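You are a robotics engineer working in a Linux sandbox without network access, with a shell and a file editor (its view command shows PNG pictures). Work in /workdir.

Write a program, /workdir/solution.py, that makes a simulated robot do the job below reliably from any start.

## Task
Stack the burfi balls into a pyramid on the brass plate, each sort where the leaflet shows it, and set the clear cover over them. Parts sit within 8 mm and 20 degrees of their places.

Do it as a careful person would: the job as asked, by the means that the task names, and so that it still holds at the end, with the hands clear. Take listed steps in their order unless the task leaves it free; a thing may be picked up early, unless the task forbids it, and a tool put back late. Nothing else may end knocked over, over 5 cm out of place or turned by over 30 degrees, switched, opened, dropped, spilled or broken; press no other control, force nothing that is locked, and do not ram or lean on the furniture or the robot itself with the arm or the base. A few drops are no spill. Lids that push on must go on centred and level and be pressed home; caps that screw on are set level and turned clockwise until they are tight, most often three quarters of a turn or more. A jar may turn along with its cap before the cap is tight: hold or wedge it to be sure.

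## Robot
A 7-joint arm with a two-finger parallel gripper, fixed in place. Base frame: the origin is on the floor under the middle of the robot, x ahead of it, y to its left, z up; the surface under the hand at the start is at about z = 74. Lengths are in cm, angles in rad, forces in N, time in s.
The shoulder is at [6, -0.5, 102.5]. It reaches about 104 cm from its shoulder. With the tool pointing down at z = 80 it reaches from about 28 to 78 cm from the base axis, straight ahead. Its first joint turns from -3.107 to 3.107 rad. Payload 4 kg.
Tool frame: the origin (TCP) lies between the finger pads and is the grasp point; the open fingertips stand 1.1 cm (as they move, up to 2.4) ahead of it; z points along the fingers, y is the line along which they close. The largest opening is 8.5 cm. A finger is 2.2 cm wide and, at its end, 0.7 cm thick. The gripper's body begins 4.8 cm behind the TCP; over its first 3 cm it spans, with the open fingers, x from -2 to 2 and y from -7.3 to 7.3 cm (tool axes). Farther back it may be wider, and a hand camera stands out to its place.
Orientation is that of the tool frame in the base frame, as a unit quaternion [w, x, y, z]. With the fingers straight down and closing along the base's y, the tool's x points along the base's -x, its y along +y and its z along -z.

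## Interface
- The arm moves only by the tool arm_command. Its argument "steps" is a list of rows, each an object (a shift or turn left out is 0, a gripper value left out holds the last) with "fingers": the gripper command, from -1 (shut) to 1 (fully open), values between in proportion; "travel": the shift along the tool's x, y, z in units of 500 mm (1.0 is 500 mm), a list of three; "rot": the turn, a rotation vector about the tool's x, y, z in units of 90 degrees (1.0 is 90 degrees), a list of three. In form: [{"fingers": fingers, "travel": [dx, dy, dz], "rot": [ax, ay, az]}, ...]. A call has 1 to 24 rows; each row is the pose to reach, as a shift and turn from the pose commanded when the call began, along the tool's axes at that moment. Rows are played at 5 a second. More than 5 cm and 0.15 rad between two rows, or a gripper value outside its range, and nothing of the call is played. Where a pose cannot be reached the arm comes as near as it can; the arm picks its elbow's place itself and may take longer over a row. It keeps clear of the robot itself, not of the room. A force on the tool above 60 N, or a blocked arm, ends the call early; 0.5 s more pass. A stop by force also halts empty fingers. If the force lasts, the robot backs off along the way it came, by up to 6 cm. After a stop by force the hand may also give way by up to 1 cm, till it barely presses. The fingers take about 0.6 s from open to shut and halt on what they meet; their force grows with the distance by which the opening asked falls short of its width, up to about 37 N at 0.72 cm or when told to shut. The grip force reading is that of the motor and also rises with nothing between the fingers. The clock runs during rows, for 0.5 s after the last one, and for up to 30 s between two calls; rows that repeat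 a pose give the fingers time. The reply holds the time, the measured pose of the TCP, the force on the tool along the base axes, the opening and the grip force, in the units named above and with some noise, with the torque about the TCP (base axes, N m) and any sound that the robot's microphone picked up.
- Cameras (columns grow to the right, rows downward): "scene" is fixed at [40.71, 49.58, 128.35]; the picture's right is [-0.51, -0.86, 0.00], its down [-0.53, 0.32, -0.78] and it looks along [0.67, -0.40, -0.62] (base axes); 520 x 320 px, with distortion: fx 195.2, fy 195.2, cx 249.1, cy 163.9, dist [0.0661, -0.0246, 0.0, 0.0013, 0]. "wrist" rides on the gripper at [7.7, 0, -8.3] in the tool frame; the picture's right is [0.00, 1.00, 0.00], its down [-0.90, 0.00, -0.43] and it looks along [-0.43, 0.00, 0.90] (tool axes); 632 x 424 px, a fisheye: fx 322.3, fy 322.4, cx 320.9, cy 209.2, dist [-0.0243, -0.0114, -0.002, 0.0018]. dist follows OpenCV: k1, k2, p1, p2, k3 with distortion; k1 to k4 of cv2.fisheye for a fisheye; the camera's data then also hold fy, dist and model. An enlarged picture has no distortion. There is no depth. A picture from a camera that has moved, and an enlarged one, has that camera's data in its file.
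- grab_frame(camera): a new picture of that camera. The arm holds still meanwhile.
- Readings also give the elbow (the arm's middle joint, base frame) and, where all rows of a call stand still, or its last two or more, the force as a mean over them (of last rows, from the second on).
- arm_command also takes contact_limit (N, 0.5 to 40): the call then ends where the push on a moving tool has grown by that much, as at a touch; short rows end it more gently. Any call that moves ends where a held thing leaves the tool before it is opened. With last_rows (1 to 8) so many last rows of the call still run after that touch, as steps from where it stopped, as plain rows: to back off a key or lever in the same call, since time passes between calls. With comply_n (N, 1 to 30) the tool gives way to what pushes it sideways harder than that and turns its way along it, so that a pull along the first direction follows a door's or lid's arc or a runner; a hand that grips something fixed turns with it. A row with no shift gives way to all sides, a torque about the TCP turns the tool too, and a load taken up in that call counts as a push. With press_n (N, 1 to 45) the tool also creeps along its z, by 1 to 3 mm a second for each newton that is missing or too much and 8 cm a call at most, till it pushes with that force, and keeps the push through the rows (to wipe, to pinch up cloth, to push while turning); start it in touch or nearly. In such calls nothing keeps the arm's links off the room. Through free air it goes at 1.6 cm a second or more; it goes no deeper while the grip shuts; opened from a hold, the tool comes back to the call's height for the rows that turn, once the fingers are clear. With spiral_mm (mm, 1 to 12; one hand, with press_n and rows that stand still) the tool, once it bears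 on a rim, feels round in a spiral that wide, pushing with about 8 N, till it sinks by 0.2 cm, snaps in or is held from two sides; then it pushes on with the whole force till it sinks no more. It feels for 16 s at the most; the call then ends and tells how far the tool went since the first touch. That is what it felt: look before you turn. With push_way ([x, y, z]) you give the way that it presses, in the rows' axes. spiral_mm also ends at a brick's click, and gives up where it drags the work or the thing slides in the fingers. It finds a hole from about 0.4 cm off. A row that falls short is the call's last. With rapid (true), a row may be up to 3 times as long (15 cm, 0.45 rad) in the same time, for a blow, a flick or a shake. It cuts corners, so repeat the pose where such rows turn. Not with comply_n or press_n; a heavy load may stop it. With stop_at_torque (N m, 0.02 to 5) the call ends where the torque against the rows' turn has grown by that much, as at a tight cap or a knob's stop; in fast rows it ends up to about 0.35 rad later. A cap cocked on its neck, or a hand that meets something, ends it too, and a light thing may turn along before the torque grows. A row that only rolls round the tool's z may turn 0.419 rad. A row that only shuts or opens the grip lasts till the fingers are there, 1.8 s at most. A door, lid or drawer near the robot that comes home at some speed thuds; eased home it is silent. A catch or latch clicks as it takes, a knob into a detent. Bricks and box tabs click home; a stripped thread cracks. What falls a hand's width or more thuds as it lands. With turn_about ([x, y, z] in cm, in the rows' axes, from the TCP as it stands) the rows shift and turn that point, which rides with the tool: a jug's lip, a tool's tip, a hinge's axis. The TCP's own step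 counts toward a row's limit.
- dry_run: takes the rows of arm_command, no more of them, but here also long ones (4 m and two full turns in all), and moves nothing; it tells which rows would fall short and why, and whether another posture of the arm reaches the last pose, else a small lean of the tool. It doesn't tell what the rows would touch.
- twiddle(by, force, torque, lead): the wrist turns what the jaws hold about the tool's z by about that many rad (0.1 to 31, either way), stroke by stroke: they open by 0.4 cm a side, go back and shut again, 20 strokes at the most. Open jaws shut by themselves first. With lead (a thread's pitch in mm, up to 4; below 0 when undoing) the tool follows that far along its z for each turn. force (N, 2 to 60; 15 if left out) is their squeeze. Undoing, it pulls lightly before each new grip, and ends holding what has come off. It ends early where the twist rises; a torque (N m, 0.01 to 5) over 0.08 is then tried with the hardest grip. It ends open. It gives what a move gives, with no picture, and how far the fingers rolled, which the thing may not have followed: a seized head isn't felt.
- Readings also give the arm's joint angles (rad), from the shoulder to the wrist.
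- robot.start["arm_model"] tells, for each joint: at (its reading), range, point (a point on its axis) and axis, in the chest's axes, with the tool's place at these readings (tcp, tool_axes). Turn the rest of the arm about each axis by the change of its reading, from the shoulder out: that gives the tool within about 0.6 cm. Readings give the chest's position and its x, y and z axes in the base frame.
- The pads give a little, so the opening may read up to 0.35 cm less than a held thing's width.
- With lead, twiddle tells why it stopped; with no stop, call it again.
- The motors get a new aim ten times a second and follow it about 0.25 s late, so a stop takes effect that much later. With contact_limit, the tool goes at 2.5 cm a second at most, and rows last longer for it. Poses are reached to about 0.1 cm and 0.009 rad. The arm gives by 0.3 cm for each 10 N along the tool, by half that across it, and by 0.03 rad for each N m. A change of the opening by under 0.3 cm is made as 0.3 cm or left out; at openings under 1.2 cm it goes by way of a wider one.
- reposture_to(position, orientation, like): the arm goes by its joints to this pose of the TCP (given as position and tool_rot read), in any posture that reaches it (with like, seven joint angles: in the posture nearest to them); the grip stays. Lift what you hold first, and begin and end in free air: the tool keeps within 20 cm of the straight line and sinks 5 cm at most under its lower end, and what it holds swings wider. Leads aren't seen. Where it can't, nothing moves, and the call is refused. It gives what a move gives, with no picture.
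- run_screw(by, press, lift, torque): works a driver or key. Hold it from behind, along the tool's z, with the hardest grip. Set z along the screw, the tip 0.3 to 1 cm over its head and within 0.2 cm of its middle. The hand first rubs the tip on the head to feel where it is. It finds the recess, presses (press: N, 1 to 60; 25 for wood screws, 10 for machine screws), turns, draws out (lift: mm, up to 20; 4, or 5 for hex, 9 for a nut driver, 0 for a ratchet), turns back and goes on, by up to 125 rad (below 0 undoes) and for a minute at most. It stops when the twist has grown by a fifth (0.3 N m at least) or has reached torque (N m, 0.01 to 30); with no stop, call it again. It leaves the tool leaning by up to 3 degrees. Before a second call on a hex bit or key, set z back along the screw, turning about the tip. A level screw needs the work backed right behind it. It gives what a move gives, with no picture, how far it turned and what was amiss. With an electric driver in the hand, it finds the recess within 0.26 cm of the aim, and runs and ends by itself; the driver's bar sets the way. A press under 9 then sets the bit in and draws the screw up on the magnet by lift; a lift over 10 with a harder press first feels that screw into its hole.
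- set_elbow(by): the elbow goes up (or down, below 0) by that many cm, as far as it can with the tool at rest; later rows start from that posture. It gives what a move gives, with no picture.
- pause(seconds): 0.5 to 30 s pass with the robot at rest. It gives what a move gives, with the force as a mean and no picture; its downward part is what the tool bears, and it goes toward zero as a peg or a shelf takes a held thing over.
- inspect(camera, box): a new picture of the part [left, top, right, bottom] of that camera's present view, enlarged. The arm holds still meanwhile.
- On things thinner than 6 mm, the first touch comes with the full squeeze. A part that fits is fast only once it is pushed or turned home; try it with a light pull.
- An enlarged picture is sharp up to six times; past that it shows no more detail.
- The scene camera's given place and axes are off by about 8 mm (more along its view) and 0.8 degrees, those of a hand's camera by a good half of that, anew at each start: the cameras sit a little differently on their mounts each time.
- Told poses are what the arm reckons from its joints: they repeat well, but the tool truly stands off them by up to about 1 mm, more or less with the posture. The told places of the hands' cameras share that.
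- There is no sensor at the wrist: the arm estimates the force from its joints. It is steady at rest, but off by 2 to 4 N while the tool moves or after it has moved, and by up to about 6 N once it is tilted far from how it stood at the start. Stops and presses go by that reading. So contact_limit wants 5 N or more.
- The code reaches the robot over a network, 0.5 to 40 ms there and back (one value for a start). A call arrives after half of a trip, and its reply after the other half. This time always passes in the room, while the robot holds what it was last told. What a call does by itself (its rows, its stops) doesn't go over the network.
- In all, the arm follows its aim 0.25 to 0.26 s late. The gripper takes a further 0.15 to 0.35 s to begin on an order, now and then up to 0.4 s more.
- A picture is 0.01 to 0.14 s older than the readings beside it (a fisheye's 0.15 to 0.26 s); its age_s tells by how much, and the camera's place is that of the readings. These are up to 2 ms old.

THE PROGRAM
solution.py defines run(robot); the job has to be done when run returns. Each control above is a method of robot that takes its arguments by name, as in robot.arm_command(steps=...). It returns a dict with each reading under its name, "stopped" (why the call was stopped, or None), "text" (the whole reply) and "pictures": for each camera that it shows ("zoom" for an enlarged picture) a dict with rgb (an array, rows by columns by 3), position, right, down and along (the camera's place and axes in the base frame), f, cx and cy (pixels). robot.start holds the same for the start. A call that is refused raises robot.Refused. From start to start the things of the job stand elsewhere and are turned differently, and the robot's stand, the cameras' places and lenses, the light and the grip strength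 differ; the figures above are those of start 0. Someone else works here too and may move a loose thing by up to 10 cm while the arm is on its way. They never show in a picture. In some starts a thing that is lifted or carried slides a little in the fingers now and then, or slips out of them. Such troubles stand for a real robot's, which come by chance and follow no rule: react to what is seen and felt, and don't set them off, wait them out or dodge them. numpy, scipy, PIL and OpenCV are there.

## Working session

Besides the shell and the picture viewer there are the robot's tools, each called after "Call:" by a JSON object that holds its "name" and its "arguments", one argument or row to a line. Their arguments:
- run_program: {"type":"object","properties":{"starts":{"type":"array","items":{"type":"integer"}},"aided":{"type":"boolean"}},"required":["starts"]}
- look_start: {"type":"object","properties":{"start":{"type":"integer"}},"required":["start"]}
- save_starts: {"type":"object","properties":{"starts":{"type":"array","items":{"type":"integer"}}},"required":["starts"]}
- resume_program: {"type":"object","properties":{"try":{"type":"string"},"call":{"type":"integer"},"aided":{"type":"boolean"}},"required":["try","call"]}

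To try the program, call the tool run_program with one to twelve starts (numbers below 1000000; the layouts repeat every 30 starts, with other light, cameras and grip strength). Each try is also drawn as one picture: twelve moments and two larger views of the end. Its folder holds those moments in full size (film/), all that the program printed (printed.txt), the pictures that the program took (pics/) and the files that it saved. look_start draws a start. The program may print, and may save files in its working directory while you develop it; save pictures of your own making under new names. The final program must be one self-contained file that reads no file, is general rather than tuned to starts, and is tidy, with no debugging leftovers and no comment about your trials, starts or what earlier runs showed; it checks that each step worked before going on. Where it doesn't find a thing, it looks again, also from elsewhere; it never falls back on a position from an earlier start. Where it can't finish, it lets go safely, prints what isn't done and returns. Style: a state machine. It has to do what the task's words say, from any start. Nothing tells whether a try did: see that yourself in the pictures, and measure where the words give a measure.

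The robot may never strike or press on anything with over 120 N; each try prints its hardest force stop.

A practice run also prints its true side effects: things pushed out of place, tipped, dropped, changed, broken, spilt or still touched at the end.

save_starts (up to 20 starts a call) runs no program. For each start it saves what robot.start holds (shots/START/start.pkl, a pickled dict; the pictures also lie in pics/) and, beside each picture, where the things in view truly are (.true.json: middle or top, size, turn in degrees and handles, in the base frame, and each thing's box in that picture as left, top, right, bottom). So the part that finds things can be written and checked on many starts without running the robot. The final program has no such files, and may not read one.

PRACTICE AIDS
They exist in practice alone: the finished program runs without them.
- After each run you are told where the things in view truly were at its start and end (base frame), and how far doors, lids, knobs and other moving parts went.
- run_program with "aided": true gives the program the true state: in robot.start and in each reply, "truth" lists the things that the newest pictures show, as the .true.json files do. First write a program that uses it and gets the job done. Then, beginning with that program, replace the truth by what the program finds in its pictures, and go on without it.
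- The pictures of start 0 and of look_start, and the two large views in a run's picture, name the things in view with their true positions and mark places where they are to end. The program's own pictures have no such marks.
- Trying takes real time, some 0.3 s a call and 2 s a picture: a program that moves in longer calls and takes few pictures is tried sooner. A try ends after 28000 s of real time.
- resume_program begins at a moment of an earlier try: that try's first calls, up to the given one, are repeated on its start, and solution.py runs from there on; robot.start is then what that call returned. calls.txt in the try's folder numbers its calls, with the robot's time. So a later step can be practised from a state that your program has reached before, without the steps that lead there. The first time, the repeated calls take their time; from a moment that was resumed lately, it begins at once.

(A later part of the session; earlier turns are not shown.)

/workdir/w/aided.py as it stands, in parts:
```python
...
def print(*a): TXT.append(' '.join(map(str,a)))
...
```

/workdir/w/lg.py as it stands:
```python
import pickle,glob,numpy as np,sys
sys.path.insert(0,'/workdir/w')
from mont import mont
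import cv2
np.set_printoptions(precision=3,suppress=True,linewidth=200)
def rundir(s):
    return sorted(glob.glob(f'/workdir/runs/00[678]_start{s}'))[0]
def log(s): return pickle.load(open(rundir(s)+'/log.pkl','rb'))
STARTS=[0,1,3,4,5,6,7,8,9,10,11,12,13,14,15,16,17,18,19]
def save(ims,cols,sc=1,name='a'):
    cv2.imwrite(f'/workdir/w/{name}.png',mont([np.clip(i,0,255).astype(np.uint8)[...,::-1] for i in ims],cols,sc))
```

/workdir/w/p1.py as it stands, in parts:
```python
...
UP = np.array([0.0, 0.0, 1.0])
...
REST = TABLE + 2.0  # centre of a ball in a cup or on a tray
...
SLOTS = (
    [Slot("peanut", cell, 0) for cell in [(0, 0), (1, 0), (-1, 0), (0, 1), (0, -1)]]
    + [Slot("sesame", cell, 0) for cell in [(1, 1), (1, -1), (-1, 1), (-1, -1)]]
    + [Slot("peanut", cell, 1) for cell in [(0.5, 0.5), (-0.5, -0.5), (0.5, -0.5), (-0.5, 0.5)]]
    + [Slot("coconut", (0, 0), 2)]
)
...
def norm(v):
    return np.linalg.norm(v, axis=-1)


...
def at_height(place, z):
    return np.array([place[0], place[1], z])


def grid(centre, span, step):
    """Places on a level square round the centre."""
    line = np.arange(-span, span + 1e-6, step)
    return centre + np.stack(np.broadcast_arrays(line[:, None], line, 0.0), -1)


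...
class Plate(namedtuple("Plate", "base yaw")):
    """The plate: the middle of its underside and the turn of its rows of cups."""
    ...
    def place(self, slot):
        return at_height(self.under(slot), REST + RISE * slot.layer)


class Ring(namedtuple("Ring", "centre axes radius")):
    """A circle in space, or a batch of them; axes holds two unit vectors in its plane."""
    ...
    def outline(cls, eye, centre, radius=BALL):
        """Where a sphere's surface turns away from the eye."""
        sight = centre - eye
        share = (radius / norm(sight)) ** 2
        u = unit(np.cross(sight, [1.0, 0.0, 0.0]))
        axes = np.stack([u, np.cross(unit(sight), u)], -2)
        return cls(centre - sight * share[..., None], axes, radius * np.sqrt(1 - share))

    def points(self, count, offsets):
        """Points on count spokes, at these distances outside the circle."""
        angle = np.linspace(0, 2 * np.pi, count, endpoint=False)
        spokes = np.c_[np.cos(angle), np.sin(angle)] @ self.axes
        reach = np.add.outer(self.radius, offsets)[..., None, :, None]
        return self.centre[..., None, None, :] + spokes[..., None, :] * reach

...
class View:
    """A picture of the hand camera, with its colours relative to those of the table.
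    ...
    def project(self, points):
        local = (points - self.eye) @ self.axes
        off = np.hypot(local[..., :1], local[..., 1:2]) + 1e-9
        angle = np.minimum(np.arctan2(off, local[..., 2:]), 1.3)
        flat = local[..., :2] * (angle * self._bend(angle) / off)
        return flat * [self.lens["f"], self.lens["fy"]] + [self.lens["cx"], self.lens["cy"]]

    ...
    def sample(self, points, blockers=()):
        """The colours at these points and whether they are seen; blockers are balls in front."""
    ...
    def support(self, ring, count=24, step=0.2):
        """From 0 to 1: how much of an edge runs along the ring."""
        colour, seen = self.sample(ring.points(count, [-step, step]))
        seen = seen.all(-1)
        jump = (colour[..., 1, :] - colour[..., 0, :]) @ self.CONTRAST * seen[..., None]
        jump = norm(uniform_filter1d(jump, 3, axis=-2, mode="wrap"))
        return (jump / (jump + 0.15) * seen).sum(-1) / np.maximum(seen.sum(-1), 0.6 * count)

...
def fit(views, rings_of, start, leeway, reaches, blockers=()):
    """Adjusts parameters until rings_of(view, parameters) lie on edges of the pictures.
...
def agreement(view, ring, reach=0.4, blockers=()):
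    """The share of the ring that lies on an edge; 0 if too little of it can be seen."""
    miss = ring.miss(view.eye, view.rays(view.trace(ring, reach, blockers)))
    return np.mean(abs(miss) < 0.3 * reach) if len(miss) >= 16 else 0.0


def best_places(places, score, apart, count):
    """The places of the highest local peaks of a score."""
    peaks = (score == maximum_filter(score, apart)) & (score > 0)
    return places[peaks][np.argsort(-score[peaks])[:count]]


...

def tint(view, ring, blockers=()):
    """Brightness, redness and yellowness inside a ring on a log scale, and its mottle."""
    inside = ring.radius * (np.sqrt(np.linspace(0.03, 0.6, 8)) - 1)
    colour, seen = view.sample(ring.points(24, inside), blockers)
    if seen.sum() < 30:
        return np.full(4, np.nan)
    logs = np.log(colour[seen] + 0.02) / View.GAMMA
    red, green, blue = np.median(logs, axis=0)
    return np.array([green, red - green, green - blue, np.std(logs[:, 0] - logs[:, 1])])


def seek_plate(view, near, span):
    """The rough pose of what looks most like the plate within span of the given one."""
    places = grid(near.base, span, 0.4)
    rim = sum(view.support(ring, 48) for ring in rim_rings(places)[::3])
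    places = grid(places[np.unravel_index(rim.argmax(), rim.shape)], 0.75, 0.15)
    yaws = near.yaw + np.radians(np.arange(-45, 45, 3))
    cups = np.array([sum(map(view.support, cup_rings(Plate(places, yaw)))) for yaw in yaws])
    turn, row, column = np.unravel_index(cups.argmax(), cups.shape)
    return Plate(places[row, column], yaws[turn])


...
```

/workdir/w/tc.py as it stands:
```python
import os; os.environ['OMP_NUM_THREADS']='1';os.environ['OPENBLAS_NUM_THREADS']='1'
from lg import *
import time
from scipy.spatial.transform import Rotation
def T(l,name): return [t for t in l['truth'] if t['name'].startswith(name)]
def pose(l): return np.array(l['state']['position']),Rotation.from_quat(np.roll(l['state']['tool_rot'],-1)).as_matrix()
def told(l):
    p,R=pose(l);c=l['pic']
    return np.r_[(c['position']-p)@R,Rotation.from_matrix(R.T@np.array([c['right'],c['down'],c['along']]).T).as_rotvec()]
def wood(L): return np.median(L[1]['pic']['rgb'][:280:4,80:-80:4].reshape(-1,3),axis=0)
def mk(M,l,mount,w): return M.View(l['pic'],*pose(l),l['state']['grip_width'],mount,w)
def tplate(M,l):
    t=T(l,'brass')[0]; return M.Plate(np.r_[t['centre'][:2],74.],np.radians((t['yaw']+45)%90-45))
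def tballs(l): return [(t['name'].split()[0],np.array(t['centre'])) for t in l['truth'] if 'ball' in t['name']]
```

```bash
cd /workdir/w; cat >> p1.py <<'E'


def seek_ball(view, near, span, blockers=()):
    """The place, at the height of near, whose outline fits the picture best."""
    places = grid(near, span, 0.1)
    best = places.reshape(-1, 3)[view.support(Ring.outline(view.eye, places), 36, 0.12).argmax()]
    return fit_ball([view], best, (1, 1, 0.01), blockers)


def fit_ball(views, start, leeway, blockers=()):
    return fit(views, lambda view, x: [Ring.outline(view.eye, x)], start, leeway, (0.3, 0.2), blockers)
E
cat > t.py <<'E'
from tc import *
import p1 as M,sys,collections
from p1 import *
C=pickle.load(open('cal2.pkl','rb'))
D=collections.defaultdict(list)
for s in STARTS:
    L=log(s);w=wood(L);m=C[s][2];pl=Plate(*C[s][:2]); off=pl.base-tplate(M,L[3]).base
    for l in L:
        k=l.get('k'); tag=l['tag']
        if tag in('hover','at'):
            v=mk(M,l,m,w); b=l['ball']+off; p=seek_ball(v,b,.6); r=Ring.outline(v.eye,p)
            D[tag,SLOTS[k].sort].append(np.r_[s,k,norm(p-b),agreement(v,r),v.support(r),tint(v,r)])
        if tag in('gripped','over','near'):
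            v=mk(M,l,m,w); b=min([q for _,q in tballs(l)],key=lambda q:norm(q-v.tcp-v.tool[:,2]*1.7))+off
            h=(b-v.tcp)@v.tool; h0=np.array([np.round(h[0]/.45)*.45,0,1.7])
            c=v.tcp+v.tool@(h0+np.arange(-.4,.9,.05)[:,None]*UP)
            c=c[v.support(Ring.outline(v.eye,c),36,.12).argmax()]
            x=fit([v],lambda v,x:[Ring.outline(v.eye,v.tcp+v.tool@x)],(c-v.tcp)@v.tool,(.01,.1,1),(.3,.2)); r=Ring.outline(v.eye,v.tcp+v.tool@x)
            D[tag,SLOTS[k].sort].append(np.r_[s,k,(x-h)[2],agreement(v,r),v.support(r),tint(v,r),x])
        if tag=='after':
            v=mk(M,l,m,w)
            for j in range(14):
                if j==k or j>k and SLOTS[j].layer<=SLOTS[min(k+1,13)].layer and j<k+3:
                    b=pl.place(SLOTS[j]); bl=[pl.place(q) for q in SLOTS[:k+1] if q.layer>SLOTS[j].layer]
                    p=fit_ball([v],b,(1,1,.01)); r=Ring.outline(v.eye,p)
                    D['slot%d'%SLOTS[j].layer,SLOTS[j].sort if j==k else 'empty'].append(np.r_[s,k,norm(p-b),agreement(v,r),v.support(r),tint(v,r)])
pickle.dump(dict(D),open('st.pkl','wb'))
np.set_printoptions(precision=2)
for key in sorted(D):
    a=np.array(D[key])[:,2:9]; print(key,len(a)); print(np.nanpercentile(a,[0,5,50,95,100],axis=0))
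E
time python t.py
```

```text
Traceback (most recent call last):
  File "/workdir/w/t.py", line 16, in <module>
    c=v.tcp+v.tool@(h0+np.arange(-.4,.9,.05)[:,None]*UP)
            ~~~~~~^^~~~~~~~~~~~~~~~~~~~~~~~~~~~~~~~~~~~~
ValueError: matmul: Input operand 1 has a mismatch in its core dimension 0, with gufunc signature (n?,k),(k,m?)->(n?,m?) (size 26 is different from 3)

real	0m0.823s
user	0m0.573s
sys	0m0.212s
```

```bash
cd /workdir/w; sed -i 's/c=v.tcp+v.tool@(h0+np.arange(-.4,.9,.05)\[:,None\]\*UP)/c=v.tcp+(h0+np.arange(-.4,.9,.05)[:,None]*UP)@v.tool.T/' t.py; cp t.py t_ball.py; time python t.py
```

```text
('at', 'coconut') 19
[[ 0.01  0.75  0.52 -0.17 -0.25 -0.29  0.01]
 [ 0.02  0.76  0.53 -0.16 -0.23 -0.28  0.02]
 [ 0.06  0.91  0.57  0.03 -0.15 -0.25  0.02]
 [ 0.11  1.    0.65  0.17 -0.14 -0.22  0.03]
 [ 0.11  1.    0.69  0.18 -0.13 -0.19  0.03]]
('at', 'peanut') 171
[[ 0.01  0.66  0.71 -0.87  0.03  0.07  0.05]
 [ 0.02  0.83  0.74 -0.74  0.05  0.1   0.06]
 [ 0.06  0.95  0.77 -0.6   0.09  0.15  0.07]
 [ 0.12  1.    0.81 -0.47  0.12  0.2   0.07]
 [ 0.18  1.    0.82 -0.33  0.14  0.24  0.08]]
('at', 'sesame') 76
[[ 0.01  0.69  0.62 -1.81 -0.14 -0.21  0.05]
 [ 0.02  0.8   0.66 -1.62 -0.12 -0.2   0.06]
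 [ 0.06  0.95  0.7  -1.45 -0.07 -0.16  0.07]
 [ 0.16  1.    0.75 -1.24 -0.03 -0.08  0.09]
 [ 0.24  1.    0.78 -1.18  0.   -0.06  0.1 ]]
('gripped', 'coconut') 19
[[-0.18  0.71  0.43 -0.22 -0.24 -0.29  0.01]
 [-0.14  0.88  0.44 -0.2  -0.23 -0.28  0.02]
 [-0.09  1.    0.53 -0.02 -0.15 -0.25  0.02]
 [ 0.1   1.    0.67  0.08 -0.13 -0.21  0.03]
 [ 0.14  1.    0.69  0.13 -0.12 -0.2   0.03]]
('gripped', 'peanut') 171
[[-0.24  0.17  0.51 -0.97  0.04  0.08  0.05]
 [-0.15  0.72  0.58 -0.84  0.05  0.11  0.06]
 [-0.03  0.94  0.66 -0.67  0.1   0.16  0.07]
 [ 0.08  1.    0.72 -0.51  0.14  0.21  0.08]
 [ 0.27  1.    0.74 -0.45  0.15  0.24  0.09]]
('gripped', 'sesame') 76
[[-0.29  0.43  0.47 -1.96 -0.15 -0.2   0.06]
 [-0.18  0.56  0.5  -1.82 -0.13 -0.19  0.06]
 [-0.04  0.88  0.58 -1.5  -0.07 -0.15  0.08]
 [ 0.09  1.    0.67 -1.3  -0.03 -0.06  0.11]
 [ 0.32  1.    0.73 -1.26 -0.   -0.02  0.13]]
('hover', 'coconut') 19
[[ 0.02  0.75  0.46  0.19 -0.19 -0.28  0.01]
 [ 0.03  0.75  0.47  0.19 -0.19 -0.28  0.01]
 [ 0.06  1.    0.68  0.29 -0.16 -0.26  0.02]
 [ 0.12  1.    0.7   0.41 -0.15 -0.25  0.03]
 [ 0.19  1.    0.71  0.41 -0.15 -0.24  0.03]]
('hover', 'peanut') 171
[[ 0.01  0.9   0.75 -0.43  0.07  0.1   0.05]
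 [ 0.01  0.91  0.78 -0.36  0.08  0.12  0.05]
 [ 0.06  1.    0.81 -0.24  0.11  0.14  0.06]
 [ 0.13  1.    0.85 -0.09  0.13  0.16  0.07]
 [ 0.19  1.    0.86 -0.03  0.15  0.18  0.07]]
('hover', 'sesame') 76
[[ 0.02  0.94  0.73 -1.29 -0.11 -0.25  0.04]
 [ 0.02  0.97  0.74 -1.26 -0.1  -0.24  0.05]
 [ 0.06  1.    0.77 -1.12 -0.08 -0.2   0.06]
 [ 0.15  1.    0.82 -1.   -0.05 -0.18  0.07]
 [ 0.18  1.    0.83 -0.95 -0.04 -0.16  0.09]]
('near', 'coconut') 19
[[-0.21  0.84  0.62 -0.08 -0.23 -0.32  0.01]
 [-0.2   0.87  0.66 -0.05 -0.22 -0.31  0.01]
 [-0.11  1.    0.72  0.02 -0.14 -0.24  0.02]
 [-0.03  1.    0.76  0.19 -0.13 -0.23  0.02]
 [ 0.01  1.    0.77  0.22 -0.12 -0.23  0.03]]
('near', 'peanut') 171
[[-0.29  0.24  0.38 -0.96  0.05  0.12  0.06]
 [-0.19  0.6   0.45 -0.85  0.08  0.14  0.06]
 [-0.04  0.91  0.58 -0.68  0.13  0.18  0.07]
 [ 0.14  1.    0.68 -0.5   0.16  0.25  0.08]
 [ 0.31  1.    0.71 -0.41  0.19  0.29  0.09]]
('near', 'sesame') 76
[[-0.25  0.7   0.54 -1.83 -0.1  -0.19  0.07]
 [-0.18  0.88  0.58 -1.67 -0.08 -0.16  0.07]
 [-0.04  1.    0.62 -1.47 -0.02 -0.12  0.09]
 [ 0.09  1.    0.68 -1.32  0.02 -0.03  0.12]
 [ 0.3   1.    0.7  -1.15  0.03  0.04  0.14]]
('over', 'coconut') 19
[[-0.18  0.74  0.55 -0.11 -0.22 -0.31  0.01]
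 [-0.18  0.75  0.55 -0.07 -0.21 -0.3   0.01]
 [-0.08  1.    0.64  0.05 -0.15 -0.25  0.02]
 [-0.01  1.    0.7   0.21 -0.13 -0.23  0.02]
 [ 0.    1.    0.72  0.22 -0.13 -0.22  0.03]]
('over', 'peanut') 171
[[-0.34  0.25  0.42 -0.93  0.07  0.11  0.06]
 [-0.19  0.38  0.46 -0.8   0.08  0.14  0.06]
 [-0.06  0.76  0.56 -0.63  0.13  0.18  0.07]
 [ 0.06  1.    0.69 -0.45  0.17  0.23  0.08]
 [ 0.28  1.    0.75 -0.38  0.19  0.28  0.09]]
('over', 'sesame') 76
[[-0.3   0.82  0.55 -1.65 -0.11 -0.18  0.07]
 [-0.21  0.91  0.58 -1.6  -0.08 -0.17  0.07]
 [-0.06  1.    0.64 -1.42 -0.03 -0.12  0.09]
 [ 0.06  1.    0.72 -1.22  0.01 -0.04  0.11]
 [ 0.33  1.    0.79 -1.17  0.02  0.04  0.13]]
('slot0', 'empty') 285
[[ 0.03  0.25  0.34 -1.66  0.58 -0.36  0.08]
 [ 0.12  0.37  0.4  -1.55  0.65 -0.34  0.1 ]
 [ 0.27  0.7   0.72 -1.33  0.77 -0.3   0.14]
 [ 0.44  1.    0.84 -1.1   0.87 -0.19  0.29]
 [ 0.75  1.    0.87 -0.89  0.91 -0.07  0.34]]
('slot0', 'peanut') 95
[[ 0.02  0.34  0.46 -0.57  0.08  0.13  0.05]
 [ 0.02  0.4   0.51 -0.46  0.09  0.14  0.05]
 [ 0.08  0.57  0.6  -0.32  0.11  0.16  0.06]
 [ 0.22  0.71  0.65 -0.19  0.15  0.19  0.07]
 [ 0.29  0.73  0.69 -0.02  0.16  0.2   0.07]]
('slot0', 'sesame') 76
[[ 0.01  0.37  0.56 -1.32 -0.1  -0.25  0.05]
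 [ 0.02  0.45  0.58 -1.21 -0.09 -0.23  0.06]
 [ 0.06  0.54  0.65 -1.08 -0.06 -0.21  0.07]
 [ 0.14  0.74  0.73 -0.92 -0.03 -0.18  0.09]
 [ 0.16  0.78  0.74 -0.84 -0.   -0.16  0.09]]
('slot1', 'empty') 133
[[ 0.01  0.1   0.28 -1.65 -0.04 -0.09  0.05]
 [ 0.05  0.15  0.33 -1.42  0.03  0.04  0.09]
 [ 0.18  0.33  0.39 -0.94  0.14  0.22  0.15]
 [ 0.34  0.52  0.45 -0.57  0.19  0.32  0.22]
 [ 0.47  0.58  0.48 -0.38  0.23  0.47  0.25]]
('slot1', 'peanut') 76
[[ 0.01  0.45  0.53 -0.46  0.09  0.14  0.05]
 [ 0.03  0.49  0.54 -0.41  0.1   0.14  0.05]
 [ 0.08  0.67  0.59 -0.29  0.12  0.16  0.06]
 [ 0.16  0.85  0.68 -0.12  0.14  0.2   0.07]
 [ 0.18  1.    0.7  -0.04  0.14  0.22  0.07]]
('slot2', 'coconut') 19
[[ 0.04  0.63  0.8   0.15 -0.18 -0.3   0.01]
 [ 0.04  0.77  0.81  0.17 -0.17 -0.28  0.01]
 [ 0.06  0.88  0.82  0.33 -0.15 -0.26  0.02]
 [ 0.11  1.    0.83  0.45 -0.14 -0.25  0.02]
 [ 0.11  1.    0.84  0.46 -0.14 -0.24  0.02]]
('slot2', 'empty') 19
[[ 0.03  0.15  0.31 -0.94  0.11  0.18  0.05]
 [ 0.06  0.18  0.32 -0.91  0.11  0.18  0.05]
 [ 0.18  0.3   0.36 -0.84  0.14  0.26  0.07]
 [ 0.33  0.43  0.42 -0.69  0.18  0.3   0.08]
 [ 0.37  0.45  0.43 -0.59  0.19  0.32  0.1 ]]
real	1m1.883s
user	0m58.630s
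sys	0m3.500s
```

```bash
cd /workdir/w; python - <<'E'
s=open('p1.py').read()
a=s.index('def tint(');b=s.index('def seek_plate')
s=s[:a]+'''def tint(view, ring, blockers=()):
    inside = ring.radius * (np.sqrt(np.linspace(0.03, 0.6, 8)) - 1)
    colour, seen = view.sample(ring.points(24, inside), blockers)
    if seen.sum() < 30:
        return np.full(5, np.nan)
    logs = np.log(colour[seen] + 0.02) / View.GAMMA
    red, green, blue = np.median(logs, axis=0)
    return np.array([green, red - green, green - blue, np.std(logs[:, 0] - logs[:, 1]), np.percentile(logs[:,0],10)])


'''+s[b:]
open('p1.py','w').write(s)
E
cat > t.py <<'E'
from tc import *
import p1 as M,sys,collections
from p1 import *
C=pickle.load(open('cal2.pkl','rb'))
D=collections.defaultdict(list); FP=[]
for s in STARTS:
    L=log(s);w=wood(L);m=C[s][2];pl=Plate(*C[s][:2]); off=pl.base-tplate(M,L[3]).base
    TB={tuple(p):n for l in L[:8] for n,p in tballs(l)}
    for i,l in enumerate(L):
        k=l.get('k'); tag=l['tag']
        if tag=='survey':
            v=mk(M,l,m,w); places=grid(at_height(v.eye+v.axes[:,2]*12,REST),30,.3)
            sc=v.support(Ring.outline(v.eye,places)); got=[]
            for p in best_places(places,sc*(sc>.35),9,40):
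                p=fit_ball([v],p,(1,1,.01)); r=Ring.outline(v.eye,p)
                q=min(TB,key=lambda q:norm(q+off-p)); e=norm(q+off-p); name=TB[q] if e<.8 else 'false'
                f=np.r_[s,i,e,agreement(v,r),v.support(r),tint(v,r)]; D['sv',name].append(f); got.append(q if e<.8 else 0)
                if name=='false' and f[3]>.6 and f[6]<.35:
                    u=v.project(p).astype(int); FP.append((f,cv2.getRectSubPix(l['pic']['rgb'],(80,80),(float(u[0]),float(u[1])))))
            for q in TB:
                if q not in got and v.sample(Ring.outline(v.eye,np.array(q)).points(24,[.2]))[1].all(): print('missed',s,i,TB[q],q,v.project(np.array(q)))
        if tag in('after','check') and k>=8:
            v=mk(M,l,m,w)
            for j in range(9,13):
                    b=pl.place(SLOTS[j]); bl=[pl.place(q) for q in SLOTS[:k+1] if q.layer>0 and q!=SLOTS[j] and norm(pl.place(q)-v.eye)<norm(b-v.eye)-.3]
                    p=fit_ball([v],b,(1,1,.01),bl); r=Ring.outline(v.eye,p)
                    D[tag+('top' if k==13 else ''),SLOTS[j].sort if j<=k else 'empty'].append(np.r_[s,k,norm(p-b),agreement(v,r,blockers=bl),v.support(r),tint(v,r,bl)])
np.set_printoptions(precision=2)
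for key in sorted(D):
    a=np.array(D[key])[:,2:]; print(key,len(a)); print(np.nanpercentile(a,[0,5,50,95,100],axis=0))
FP.sort(key=lambda x:-x[0][3]); print(len(FP))
for f,_ in FP[:24]: print(f)
save([x[1] for x in FP[:48]],12,2)
E
cp t.py t_sv.py; time python t.py
```

```text
missed 1 1 sesame (np.float64(56.8), np.float64(-25.4), np.float64(76.0)) [118.064 228.943]
missed 1 1 sesame (np.float64(63.3), np.float64(-26.7), np.float64(76.0)) [135.933 268.577]
missed 3 1 peanut (np.float64(66.4), np.float64(43.9), np.float64(76.0)) [605.776 133.573]
missed 3 1 peanut (np.float64(72.4), np.float64(43.6), np.float64(76.0)) [604.537 171.847]
missed 3 1 peanut (np.float64(60.6), np.float64(37.7), np.float64(76.0)) [577.305 100.779]
missed 3 1 peanut (np.float64(66.8), np.float64(37.8), np.float64(76.0)) [581.095 145.102]
missed 3 1 peanut (np.float64(72.4), np.float64(37.3), np.float64(76.0)) [579.107 182.993]
missed 3 2 sesame (np.float64(57.1), np.float64(-4.4), np.float64(76.0)) [ 44.125 117.157]
missed 3 2 sesame (np.float64(65.2), np.float64(-10.8), np.float64(76.0)) [ 26.135 167.788]
missed 3 2 sesame (np.float64(68.8), np.float64(-6.3), np.float64(76.0)) [ 44.565 192.232]
missed 3 2 coconut (np.float64(63.0), np.float64(-5.3), np.float64(76.0)) [ 43.327 156.585]
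missed 4 1 sesame (np.float64(57.5), np.float64(-26.8), np.float64(76.0)) [105.313 227.957]
missed 6 1 sesame (np.float64(61.1), np.float64(-25.3), np.float64(76.0)) [126.203 253.378]
missed 7 1 peanut (np.float64(58.4), np.float64(39.7), np.float64(76.0)) [578.892  79.87 ]
missed 7 1 peanut (np.float64(64.0), np.float64(38.9), np.float64(76.0)) [579.938 121.311]
missed 7 2 sesame (np.float64(59.1), np.float64(-4.4), np.float64(76.0)) [ 42.125 134.619]
missed 7 2 sesame (np.float64(68.2), np.float64(-9.2), np.float64(76.0)) [ 32.241 189.768]
missed 7 2 sesame (np.float64(71.0), np.float64(-4.2), np.float64(76.0)) [ 53.096 210.101]
missed 7 2 coconut (np.float64(65.0), np.float64(-4.2), np.float64(76.0)) [ 46.871 173.472]
missed 8 1 peanut (np.float64(65.1), np.float64(44.8), np.float64(76.0)) [606.927 123.374]
missed 8 1 peanut (np.float64(58.7), np.float64(39.9), np.float64(76.0)) [583.13   83.658]
missed 8 1 peanut (np.float64(64.2), np.float64(38.6), np.float64(76.0)) [581.604 125.494]
missed 8 2 sesame (np.float64(61.9), np.float64(-5.9), np.float64(76.0)) [ 35.788 151.335]
missed 9 2 sesame (np.float64(63.2), np.float64(-4.9), np.float64(76.0)) [ 40.515 159.031]
missed 9 2 coconut (np.float64(57.3), np.float64(-5.0), np.float64(76.0)) [ 36.905 119.875]
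missed 10 2 sesame (np.float64(64.6), np.float64(-8.8), np.float64(76.0)) [ 31.772 167.592]
missed 11 1 peanut (np.float64(61.1), np.float64(37.9), np.float64(76.0)) [569.829  96.329]
missed 11 1 peanut (np.float64(67.0), np.float64(39.0), np.float64(76.0)) [579.136 136.513]
missed 11 2 sesame (np.float64(69.0), np.float64(-8.8), np.float64(76.0)) [ 35.905 193.086]
missed 11 2 coconut (np.float64(63.1), np.float64(-9.0), np.float64(76.0)) [ 29.7   158.047]
missed 12 1 peanut (np.float64(61.2), np.float64(39.0), np.float64(76.0)) [577.946 102.806]
missed 13 1 peanut (np.float64(66.8), np.float64(42.3), np.float64(76.0)) [599.286 135.21 ]
missed 14 1 peanut (np.float64(55.0), np.float64(37.1), np.float64(76.0)) [564.804  56.774]
missed 14 1 peanut (np.float64(60.8), np.float64(38.7), np.float64(76.0)) [579.543  99.27 ]
missed 15 2 sesame (np.float64(66.2), np.float64(-9.9), np.float64(76.0)) [ 30.653 177.294]
missed 16 1 peanut (np.float64(54.1), np.float64(37.7), np.float64(76.0)) [566.107  53.444]
missed 16 1 peanut (np.float64(59.5), np.float64(39.2), np.float64(76.0)) [579.627  92.561]
missed 16 1 peanut (np.float64(65.4), np.float64(40.3), np.float64(76.0)) [587.92  132.967]
missed 16 2 sesame (np.float64(67.1), np.float64(-11.2), np.float64(76.0)) [ 27.621 175.488]
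missed 18 1 peanut (np.float64(63.3), np.float64(37.2), np.float64(76.0)) [577.26  115.894]
missed 19 1 peanut (np.float64(57.2), np.float64(38.3), np.float64(76.0)) [570.845  74.713]
missed 19 1 peanut (np.float64(62.8), np.float64(38.4), np.float64(76.0)) [576.702 115.849]
missed 19 1 peanut (np.float64(68.8), np.float64(38.0), np.float64(76.0)) [577.388 158.148]
missed 19 2 sesame (np.float64(66.6), np.float64(-9.9), np.float64(76.0)) [ 29.602 177.299]
missed 19 2 sesame (np.float64(75.8), np.float64(-14.8), np.float64(76.0)) [ 24.913 223.49 ]
missed 19 2 sesame (np.float64(78.5), np.float64(-9.8), np.float64(76.0)) [ 43.735 242.282]
missed 19 2 coconut (np.float64(72.6), np.float64(-9.7), np.float64(76.0)) [ 36.523 211.652]
('after', 'empty') 190
[[ 0.01  0.07  0.27 -1.65 -0.05 -0.03  0.05 -2.34]
 [ 0.05  0.13  0.32 -1.37  0.04  0.05  0.09 -2.11]
 [ 0.18  0.32  0.39 -0.87  0.14  0.24  0.15 -1.56]
 [ 0.35  0.49  0.45 -0.57  0.19  0.35  0.21 -1.19]
 [ 0.51  0.58  0.51 -0.38  0.24  0.51  0.26 -1.03]]
('after', 'peanut') 190
[[ 0.    0.33  0.42 -0.5   0.08  0.11  0.04 -0.87]
 [ 0.02  0.47  0.45 -0.42  0.09  0.14  0.05 -0.72]
 [ 0.08  0.63  0.58 -0.29  0.12  0.17  0.06 -0.42]
 [ 0.18  0.85  0.67 -0.11  0.15  0.19  0.07 -0.22]
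 [ 0.33  1.    0.7  -0.    0.16  0.22  0.07 -0.09]]
('aftertop', 'peanut') 76
[[ 0.01  0.55  0.39 -0.53  0.06  0.06  0.04 -0.79]
 [ 0.03  0.6   0.41 -0.47  0.09  0.11  0.05 -0.67]
 [ 0.09  0.74  0.54 -0.31  0.13  0.15  0.06 -0.48]
 [ 0.18  0.9   0.67 -0.14  0.16  0.19  0.08 -0.33]
 [ 0.25  0.96  0.68 -0.05  0.17  0.21  0.09 -0.24]]
('check', 'empty') 342
[[ 0.01  0.06  0.27 -1.65 -0.01 -0.03  0.06 -2.32]
 [ 0.05  0.18  0.32 -1.37  0.04  0.05  0.08 -2.06]
 [ 0.2   0.31  0.39 -0.91  0.14  0.23  0.14 -1.49]
 [ 0.4   0.49  0.47 -0.56  0.21  0.35  0.19 -1.01]
 [ 0.53  0.55  0.51 -0.3   0.25  0.43  0.24 -0.75]]
('check', 'peanut') 342
[[ 0.    0.36  0.5  -0.55  0.08  0.11  0.04 -0.85]
 [ 0.02  0.46  0.53 -0.42  0.1   0.13  0.05 -0.6 ]
 [ 0.08  0.64  0.58 -0.27  0.13  0.16  0.06 -0.35]
 [ 0.16  0.84  0.68 -0.11  0.15  0.19  0.07 -0.18]
 [ 0.22  0.96  0.71  0.08  0.17  0.23  0.08  0.03]]
('checktop', 'peanut') 228
[[ 0.01  0.51  0.39 -0.56  0.07  0.04  0.04 -0.76]
 [ 0.03  0.59  0.42 -0.47  0.09  0.1   0.05 -0.67]
 [ 0.09  0.72  0.53 -0.33  0.12  0.15  0.06 -0.48]
 [ 0.17  0.89  0.67 -0.15  0.16  0.2   0.08 -0.28]
 [ 0.28  0.95  0.69 -0.06  0.19  0.23  0.09 -0.23]]
('sv', 'coconut') 35
[[ 0.03  0.45  0.49  0.09 -0.22 -0.29  0.01 -0.63]
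 [ 0.03  0.58  0.5   0.2  -0.2  -0.28  0.01 -0.39]
 [ 0.09  0.85  0.58  0.31 -0.17 -0.27  0.02 -0.1 ]
 [ 0.27  1.    0.71  0.41 -0.15 -0.25  0.04  0.04]
 [ 0.7   1.    0.72  0.45 -0.15 -0.24  0.05  0.11]]
('sv', 'false') 1715
[[ 1.77  0.    0.25 -2.08 -0.89 -0.44  0.   -2.5 ]
 [ 2.86  0.25  0.37 -1.2  -0.2  -0.39  0.   -0.95]
 [14.    0.43  0.47  0.11 -0.11 -0.3   0.02 -0.26]
 [27.5   0.84  0.75  0.57  0.78  0.35  0.13  0.39]
 [45.48  1.    0.85  0.73  0.88  0.76  0.32  0.65]]
('sv', 'peanut') 288
[[ 0.    0.16  0.49 -0.5   0.07  0.08  0.02 -1.01]
 [ 0.02  0.9   0.68 -0.3   0.09  0.11  0.03 -0.64]
 [ 0.08  1.    0.79 -0.18  0.11  0.14  0.04 -0.35]
 [ 0.21  1.    0.85 -0.04  0.13  0.17  0.05 -0.13]
 [ 0.38  1.    0.86  0.02  0.16  0.23  0.06 -0.02]]
('sv', 'sesame') 135
[[ 0.01  0.    0.28 -1.55 -0.13 -0.27  0.02 -1.91]
 [ 0.03  0.8   0.62 -1.18 -0.11 -0.25  0.03 -1.71]
 [ 0.09  1.    0.77 -1.07 -0.08 -0.22  0.04 -1.51]
 [ 0.23  1.    0.84 -0.95 -0.05 -0.17  0.06 -1.32]
 [ 0.73  1.    0.87 -0.81 -0.04 -0.07  0.09 -1.24]]
35
[15.    1.   31.92  0.73  0.49  0.13 -0.14 -0.22  0.03 -0.22]
[18.    0.   25.35  0.72  0.38 -0.1  -0.14 -0.04  0.02 -0.35]
[ 5.    2.   20.56  0.69  0.45 -0.03 -0.03  0.39  0.02 -0.15]
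[13.    0.   22.67  0.69  0.48 -0.17 -0.03  0.12  0.01 -0.34]
[ 3.    0.    3.18  0.68  0.47  0.41 -0.13 -0.32  0.    0.19]
[11.    0.    4.46  0.68  0.39 -0.1   0.   -0.07  0.07 -0.44]
[ 1.    0.   18.32  0.67  0.56  0.36  0.07  0.32  0.01  0.29]
[ 9.    2.   28.84  0.67  0.51  0.37 -0.19 -0.29  0.09 -0.22]
[11.    1.   10.68  0.67  0.48  0.12  0.06  0.37  0.01  0.11]
[18.    2.    2.94  0.67  0.57  0.21 -0.15 -0.33  0.01 -0.31]
[ 0.    0.   32.07  0.67  0.6  -0.48  0.19  0.76  0.08 -0.36]
[ 8.    1.   23.    0.67  0.45  0.19 -0.15 -0.19  0.02 -0.47]
[11.    0.    3.2   0.67  0.48  0.3  -0.15 -0.34  0.    0.12]
[18.    0.   20.81  0.67  0.35 -0.04  0.05  0.02  0.02 -0.28]
[17.    0.   25.15  0.65  0.42 -0.31 -0.03  0.04  0.02 -0.4 ]
[ 7.    0.    5.73  0.65  0.45  0.45 -0.15 -0.39  0.01 -0.11]
[16.    1.   16.4   0.64  0.49 -0.24 -0.09 -0.16  0.03 -0.53]
[ 0.    1.    3.12  0.64  0.49  0.24 -0.15 -0.37  0.01 -0.05]
[ 4.    2.   30.2   0.64  0.4  -0.99  0.19  0.04  0.1  -1.45]
[ 6.    1.   15.03  0.64  0.5   0.13 -0.17 -0.21  0.04 -0.27]
[12.    0.   28.87  0.64  0.41 -0.06 -0.12 -0.17  0.02 -0.38]
[14.    2.   18.71  0.64  0.43 -0.12 -0.09 -0.18  0.03 -0.48]
[ 8.    0.    3.15  0.63  0.4  -0.27 -0.23 -0.32  0.01 -0.76]
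[ 9.    2.   28.62  0.63  0.46  0.4  -0.19 -0.29  0.09 -0.15]
real	1m35.824s
user	1m31.521s
sys	0m4.259s
```

View /workdir/w/a.png

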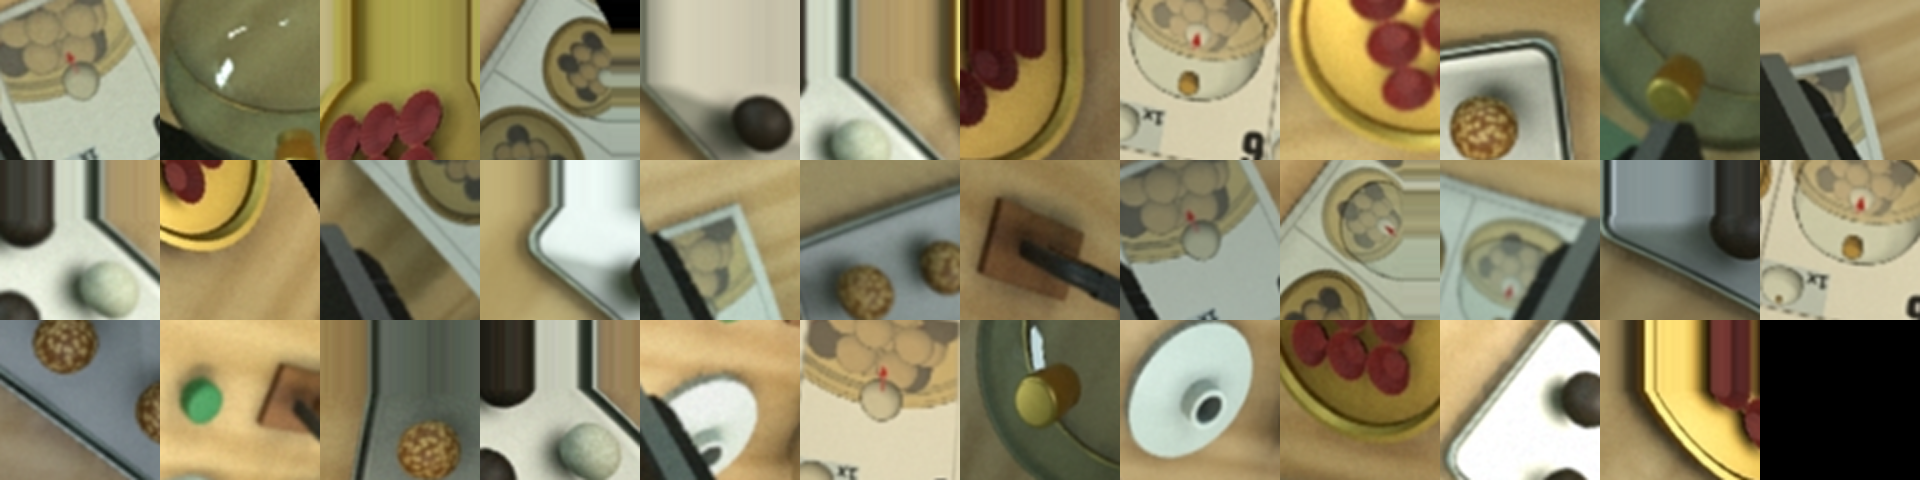

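```bash
cd /workdir/w; python - <<'E'
import glob,re,numpy as np
E=[];R=[]
for f in glob.glob('../runs/008*/notes.txt'):
    for l in open(f):
        m=re.match(r'\s+placed e \[(.*?)\]',l)
        if m:E.append([float(x) for x in m[1].split()])
E=np.array(E);print(len(E),E.mean(0),E.std(0),abs(E).max(0))
E
grep -h -A2 '^slot' ../runs/008_start7/notes.txt | grep release | tr '\n' ';'; echo; sed -n '/^cover/,$p' ../runs/008_start7/notes.txt | cut -c1-200; cat lib.py | head -70
```

```text
168 [ 0.0035119  -0.00845238  0.00755952] [0.03565943 0.03371781 0.04310144] [0.09 0.1  0.22]
  release 120.0 [0.  0.  1.7] 0.2 1;  release 153.0 [0.  0.  1.7] 0.2 0.49;  release 153.0 [0.  0.  1.7] 0.2 0.49;  release 114.0 [0.  0.  1.7] 0.2 0.5;  release 120.0 [0.  0.  1.7] 0.2 0.52;  release 42.0 [-0.45  0.    1.7 ] 0.2 0.28;  release 138.0 [0.45 0.   1.7 ] 0.2 0.27;  release 132.0 [-0.45  0.    1.7 ] 0.2 0.28;  release 48.0 [0.45 0.   1.7 ] 0.2 0.25;  release 90.0 [0.  0.  1.7] 0.3 1;  release 93.0 [0.  0.  1.7] 0.3 1.01;  release 138.0 [0.45 0.   1.7 ] 0.45 0.25;  release 135.0 [-0.45  0.    1.7 ] 0.45 0.23;  release 90.0 [0.  0.  1.7] 0.3 1;
cover [ 65.8 -28.7  80.1] 0.0 [ 65.8 -28.7  86.5]
  w 2.37 35.6 [-0.03 -0.02 -0.06]
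   [ 65.9 -28.6  83.2] [ 65.83 -28.72  89.52]
   [ 62.8 -28.6  89.7] [ 62.8  -28.67  96.03]
   [66.1 13.7 89.7] [66.14 13.52 96.07] [66.3  13.5   0.23] [0.393, 0.822, 0.435, 0.923, -0.319, 1.447, 0.173]
   [66.3 13.6 82.7]
   [66.3 13.6 80.5] [-0.7, -0.5, -0.1]
   [66.3 13.6 80.5] [66.3  13.5   0.23]
END 450.1
import numpy as np, cv2, pickle, time
from scipy.spatial.transform import Rotation as Rot
np.set_printoptions(precision=3,suppress=True,linewidth=200)
def quat2R(q): return Rot.from_quat([q[1],q[2],q[3],q[0]]).as_matrix()
def R2quat(R):
    q=Rot.from_matrix(R).as_quat(); return [float(q[3]),float(q[0]),float(q[1]),float(q[2])]
def toolR(yaw,lean=0,toward=0):
    c,s=np.cos(yaw),np.sin(yaw)
    R=np.array([[c,s,0],[s,-c,0],[0,0,-1.]])
    ax=np.array([np.sin(toward),-np.cos(toward),0])
    return Rot.from_rotvec(ax*lean).as_matrix()@R
class Kin:
    def __init__(s,start):
        m=start['arm_model']; C=np.array(start['chest axes']).T; o=np.array(start['chest position'])
        s.at=np.array(m['at']); s.lim=np.array(m['range'])
        s.pt=np.array(m['point'])@C.T+o; s.ax=np.array(m['axis'])@C.T
        s.ax/=np.linalg.norm(s.ax,axis=1)[:,None]
        s.tcp=C@np.array(m['tcp'])+o; s.R=C@np.array(m['tool_axes']).T
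    def fk(s,q):
        R=np.eye(3);t=np.zeros(3);P=[];A=[]
        for i in range(7):
            p=R@s.pt[i]+t;a=R@s.ax[i];P.append(p);A.append(a)
            D=cv2.Rodrigues(a*(q[i]-s.at[i]))[0]
            R=D@R;t=D@(t-p)+p
        return R@s.tcp+t,R@s.R,np.array(P),np.array(A)
    def ik(s,p,R,q,rest=None):
        q=np.array(q,float)
        for it in range(80):
            x,Rx,P,A=s.fk(q)
            e=np.r_[(p-x)/30,Rot.from_matrix(R@Rx.T).as_rotvec()]
            J=np.vstack([np.cross(A,x-P).T/30,A.T])
            Ji=J.T@np.linalg.inv(J@J.T+1e-4*np.eye(6))
            dq=Ji@e
            if it<60: dq+=(np.eye(7)-Ji@J)@(np.array([0,0,-q[2],0,0,0,0])*.5)
            q+=dq*min(1,.3/max(abs(dq).max(),1e-9))
        return q,np.linalg.norm(e)*30
class Arm:
    def __init__(s,robot):
        s.r=robot; s.last=robot.start; s.p=np.array(robot.start['position'],float); s.R=quat2R(robot.start['tool_rot']); s.w=8.5
        s.kin=Kin(robot.start); s.log=[]
    def meas(s): return np.array(s.last['position']),quat2R(s.last['tool_rot'])
    def rep(s,tag=''):
        r=s.last;p,R=s.meas()
        print(tag,'t',r['time'],'p',p,'err',p-s.p,'rerr',Rot.from_matrix(R@s.R.T).as_rotvec(),'F',r['wrist_force'],'w',r['grip_width'],'gf',r['gripper_force'],'q',r['joint angles'],r['stopped'] or '')
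    def play(s,poses,**kw):
        for i in range(0,len(poses),24):
            ch=poses[i:i+24]
            rows=[dict(fingers=float(w/8.5*2-1),travel=(s.R.T@(p-s.p)/50).tolist(),rot=(Rot.from_matrix(s.R.T@R).as_rotvec()/(np.pi/2)).tolist()) for p,R,w in ch]
            s.last=s.r.arm_command(steps=rows,**kw)
            s.p,s.R,s.w=ch[-1]
            if s.last['stopped']:
                print('STOP',s.last['text']); s.p,s.R=s.meas(); return s.last
        return s.last
    def line(s,p0,R0,p,R,w,step=4.,rstep=.13):
        rv=Rot.from_matrix(R0.T@R).as_rotvec()
        n=int(max(1,np.ceil(np.linalg.norm(p-p0)/step),np.ceil(np.linalg.norm(rv)/rstep)))
        return [(p0+(p-p0)*k/n,R0@Rot.from_rotvec(rv*k/n).as_matrix(),w) for k in range(1,n+1)]
    def move(s,p=None,R=None,w=None,step=4.,hold=0,**kw):
        p=s.p if p is None else np.array(p,float);R=s.R if R is None else R;w=s.w if w is None else w
        L=s.line(s.p,s.R,p,R,w,step)
        return s.play(L+[L[-1]]*hold,**kw)
    def yaw(s): return np.arctan2(s.R[1,0],s.R[0,0])
    def repost(s,p,R,q7):
        p=np.array(p,float)
        q,e=s.kin.ik(p,R,[np.arctan2(p[1],p[0]-6),.6,0,1.3,0,1.2,q7])
        print('like',q,e)
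        s.last=s.r.reposture_to(position=p.tolist(),orientation=R2quat(R),like=q.tolist()); s.p=p;s.R=R
        print(s.last['text'])
    def pic(s,tag,cam='wrist',box=None):
        r=s.r.grab_frame(camera=cam) if box is None else s.r.inspect(camera=cam,box=box)
```

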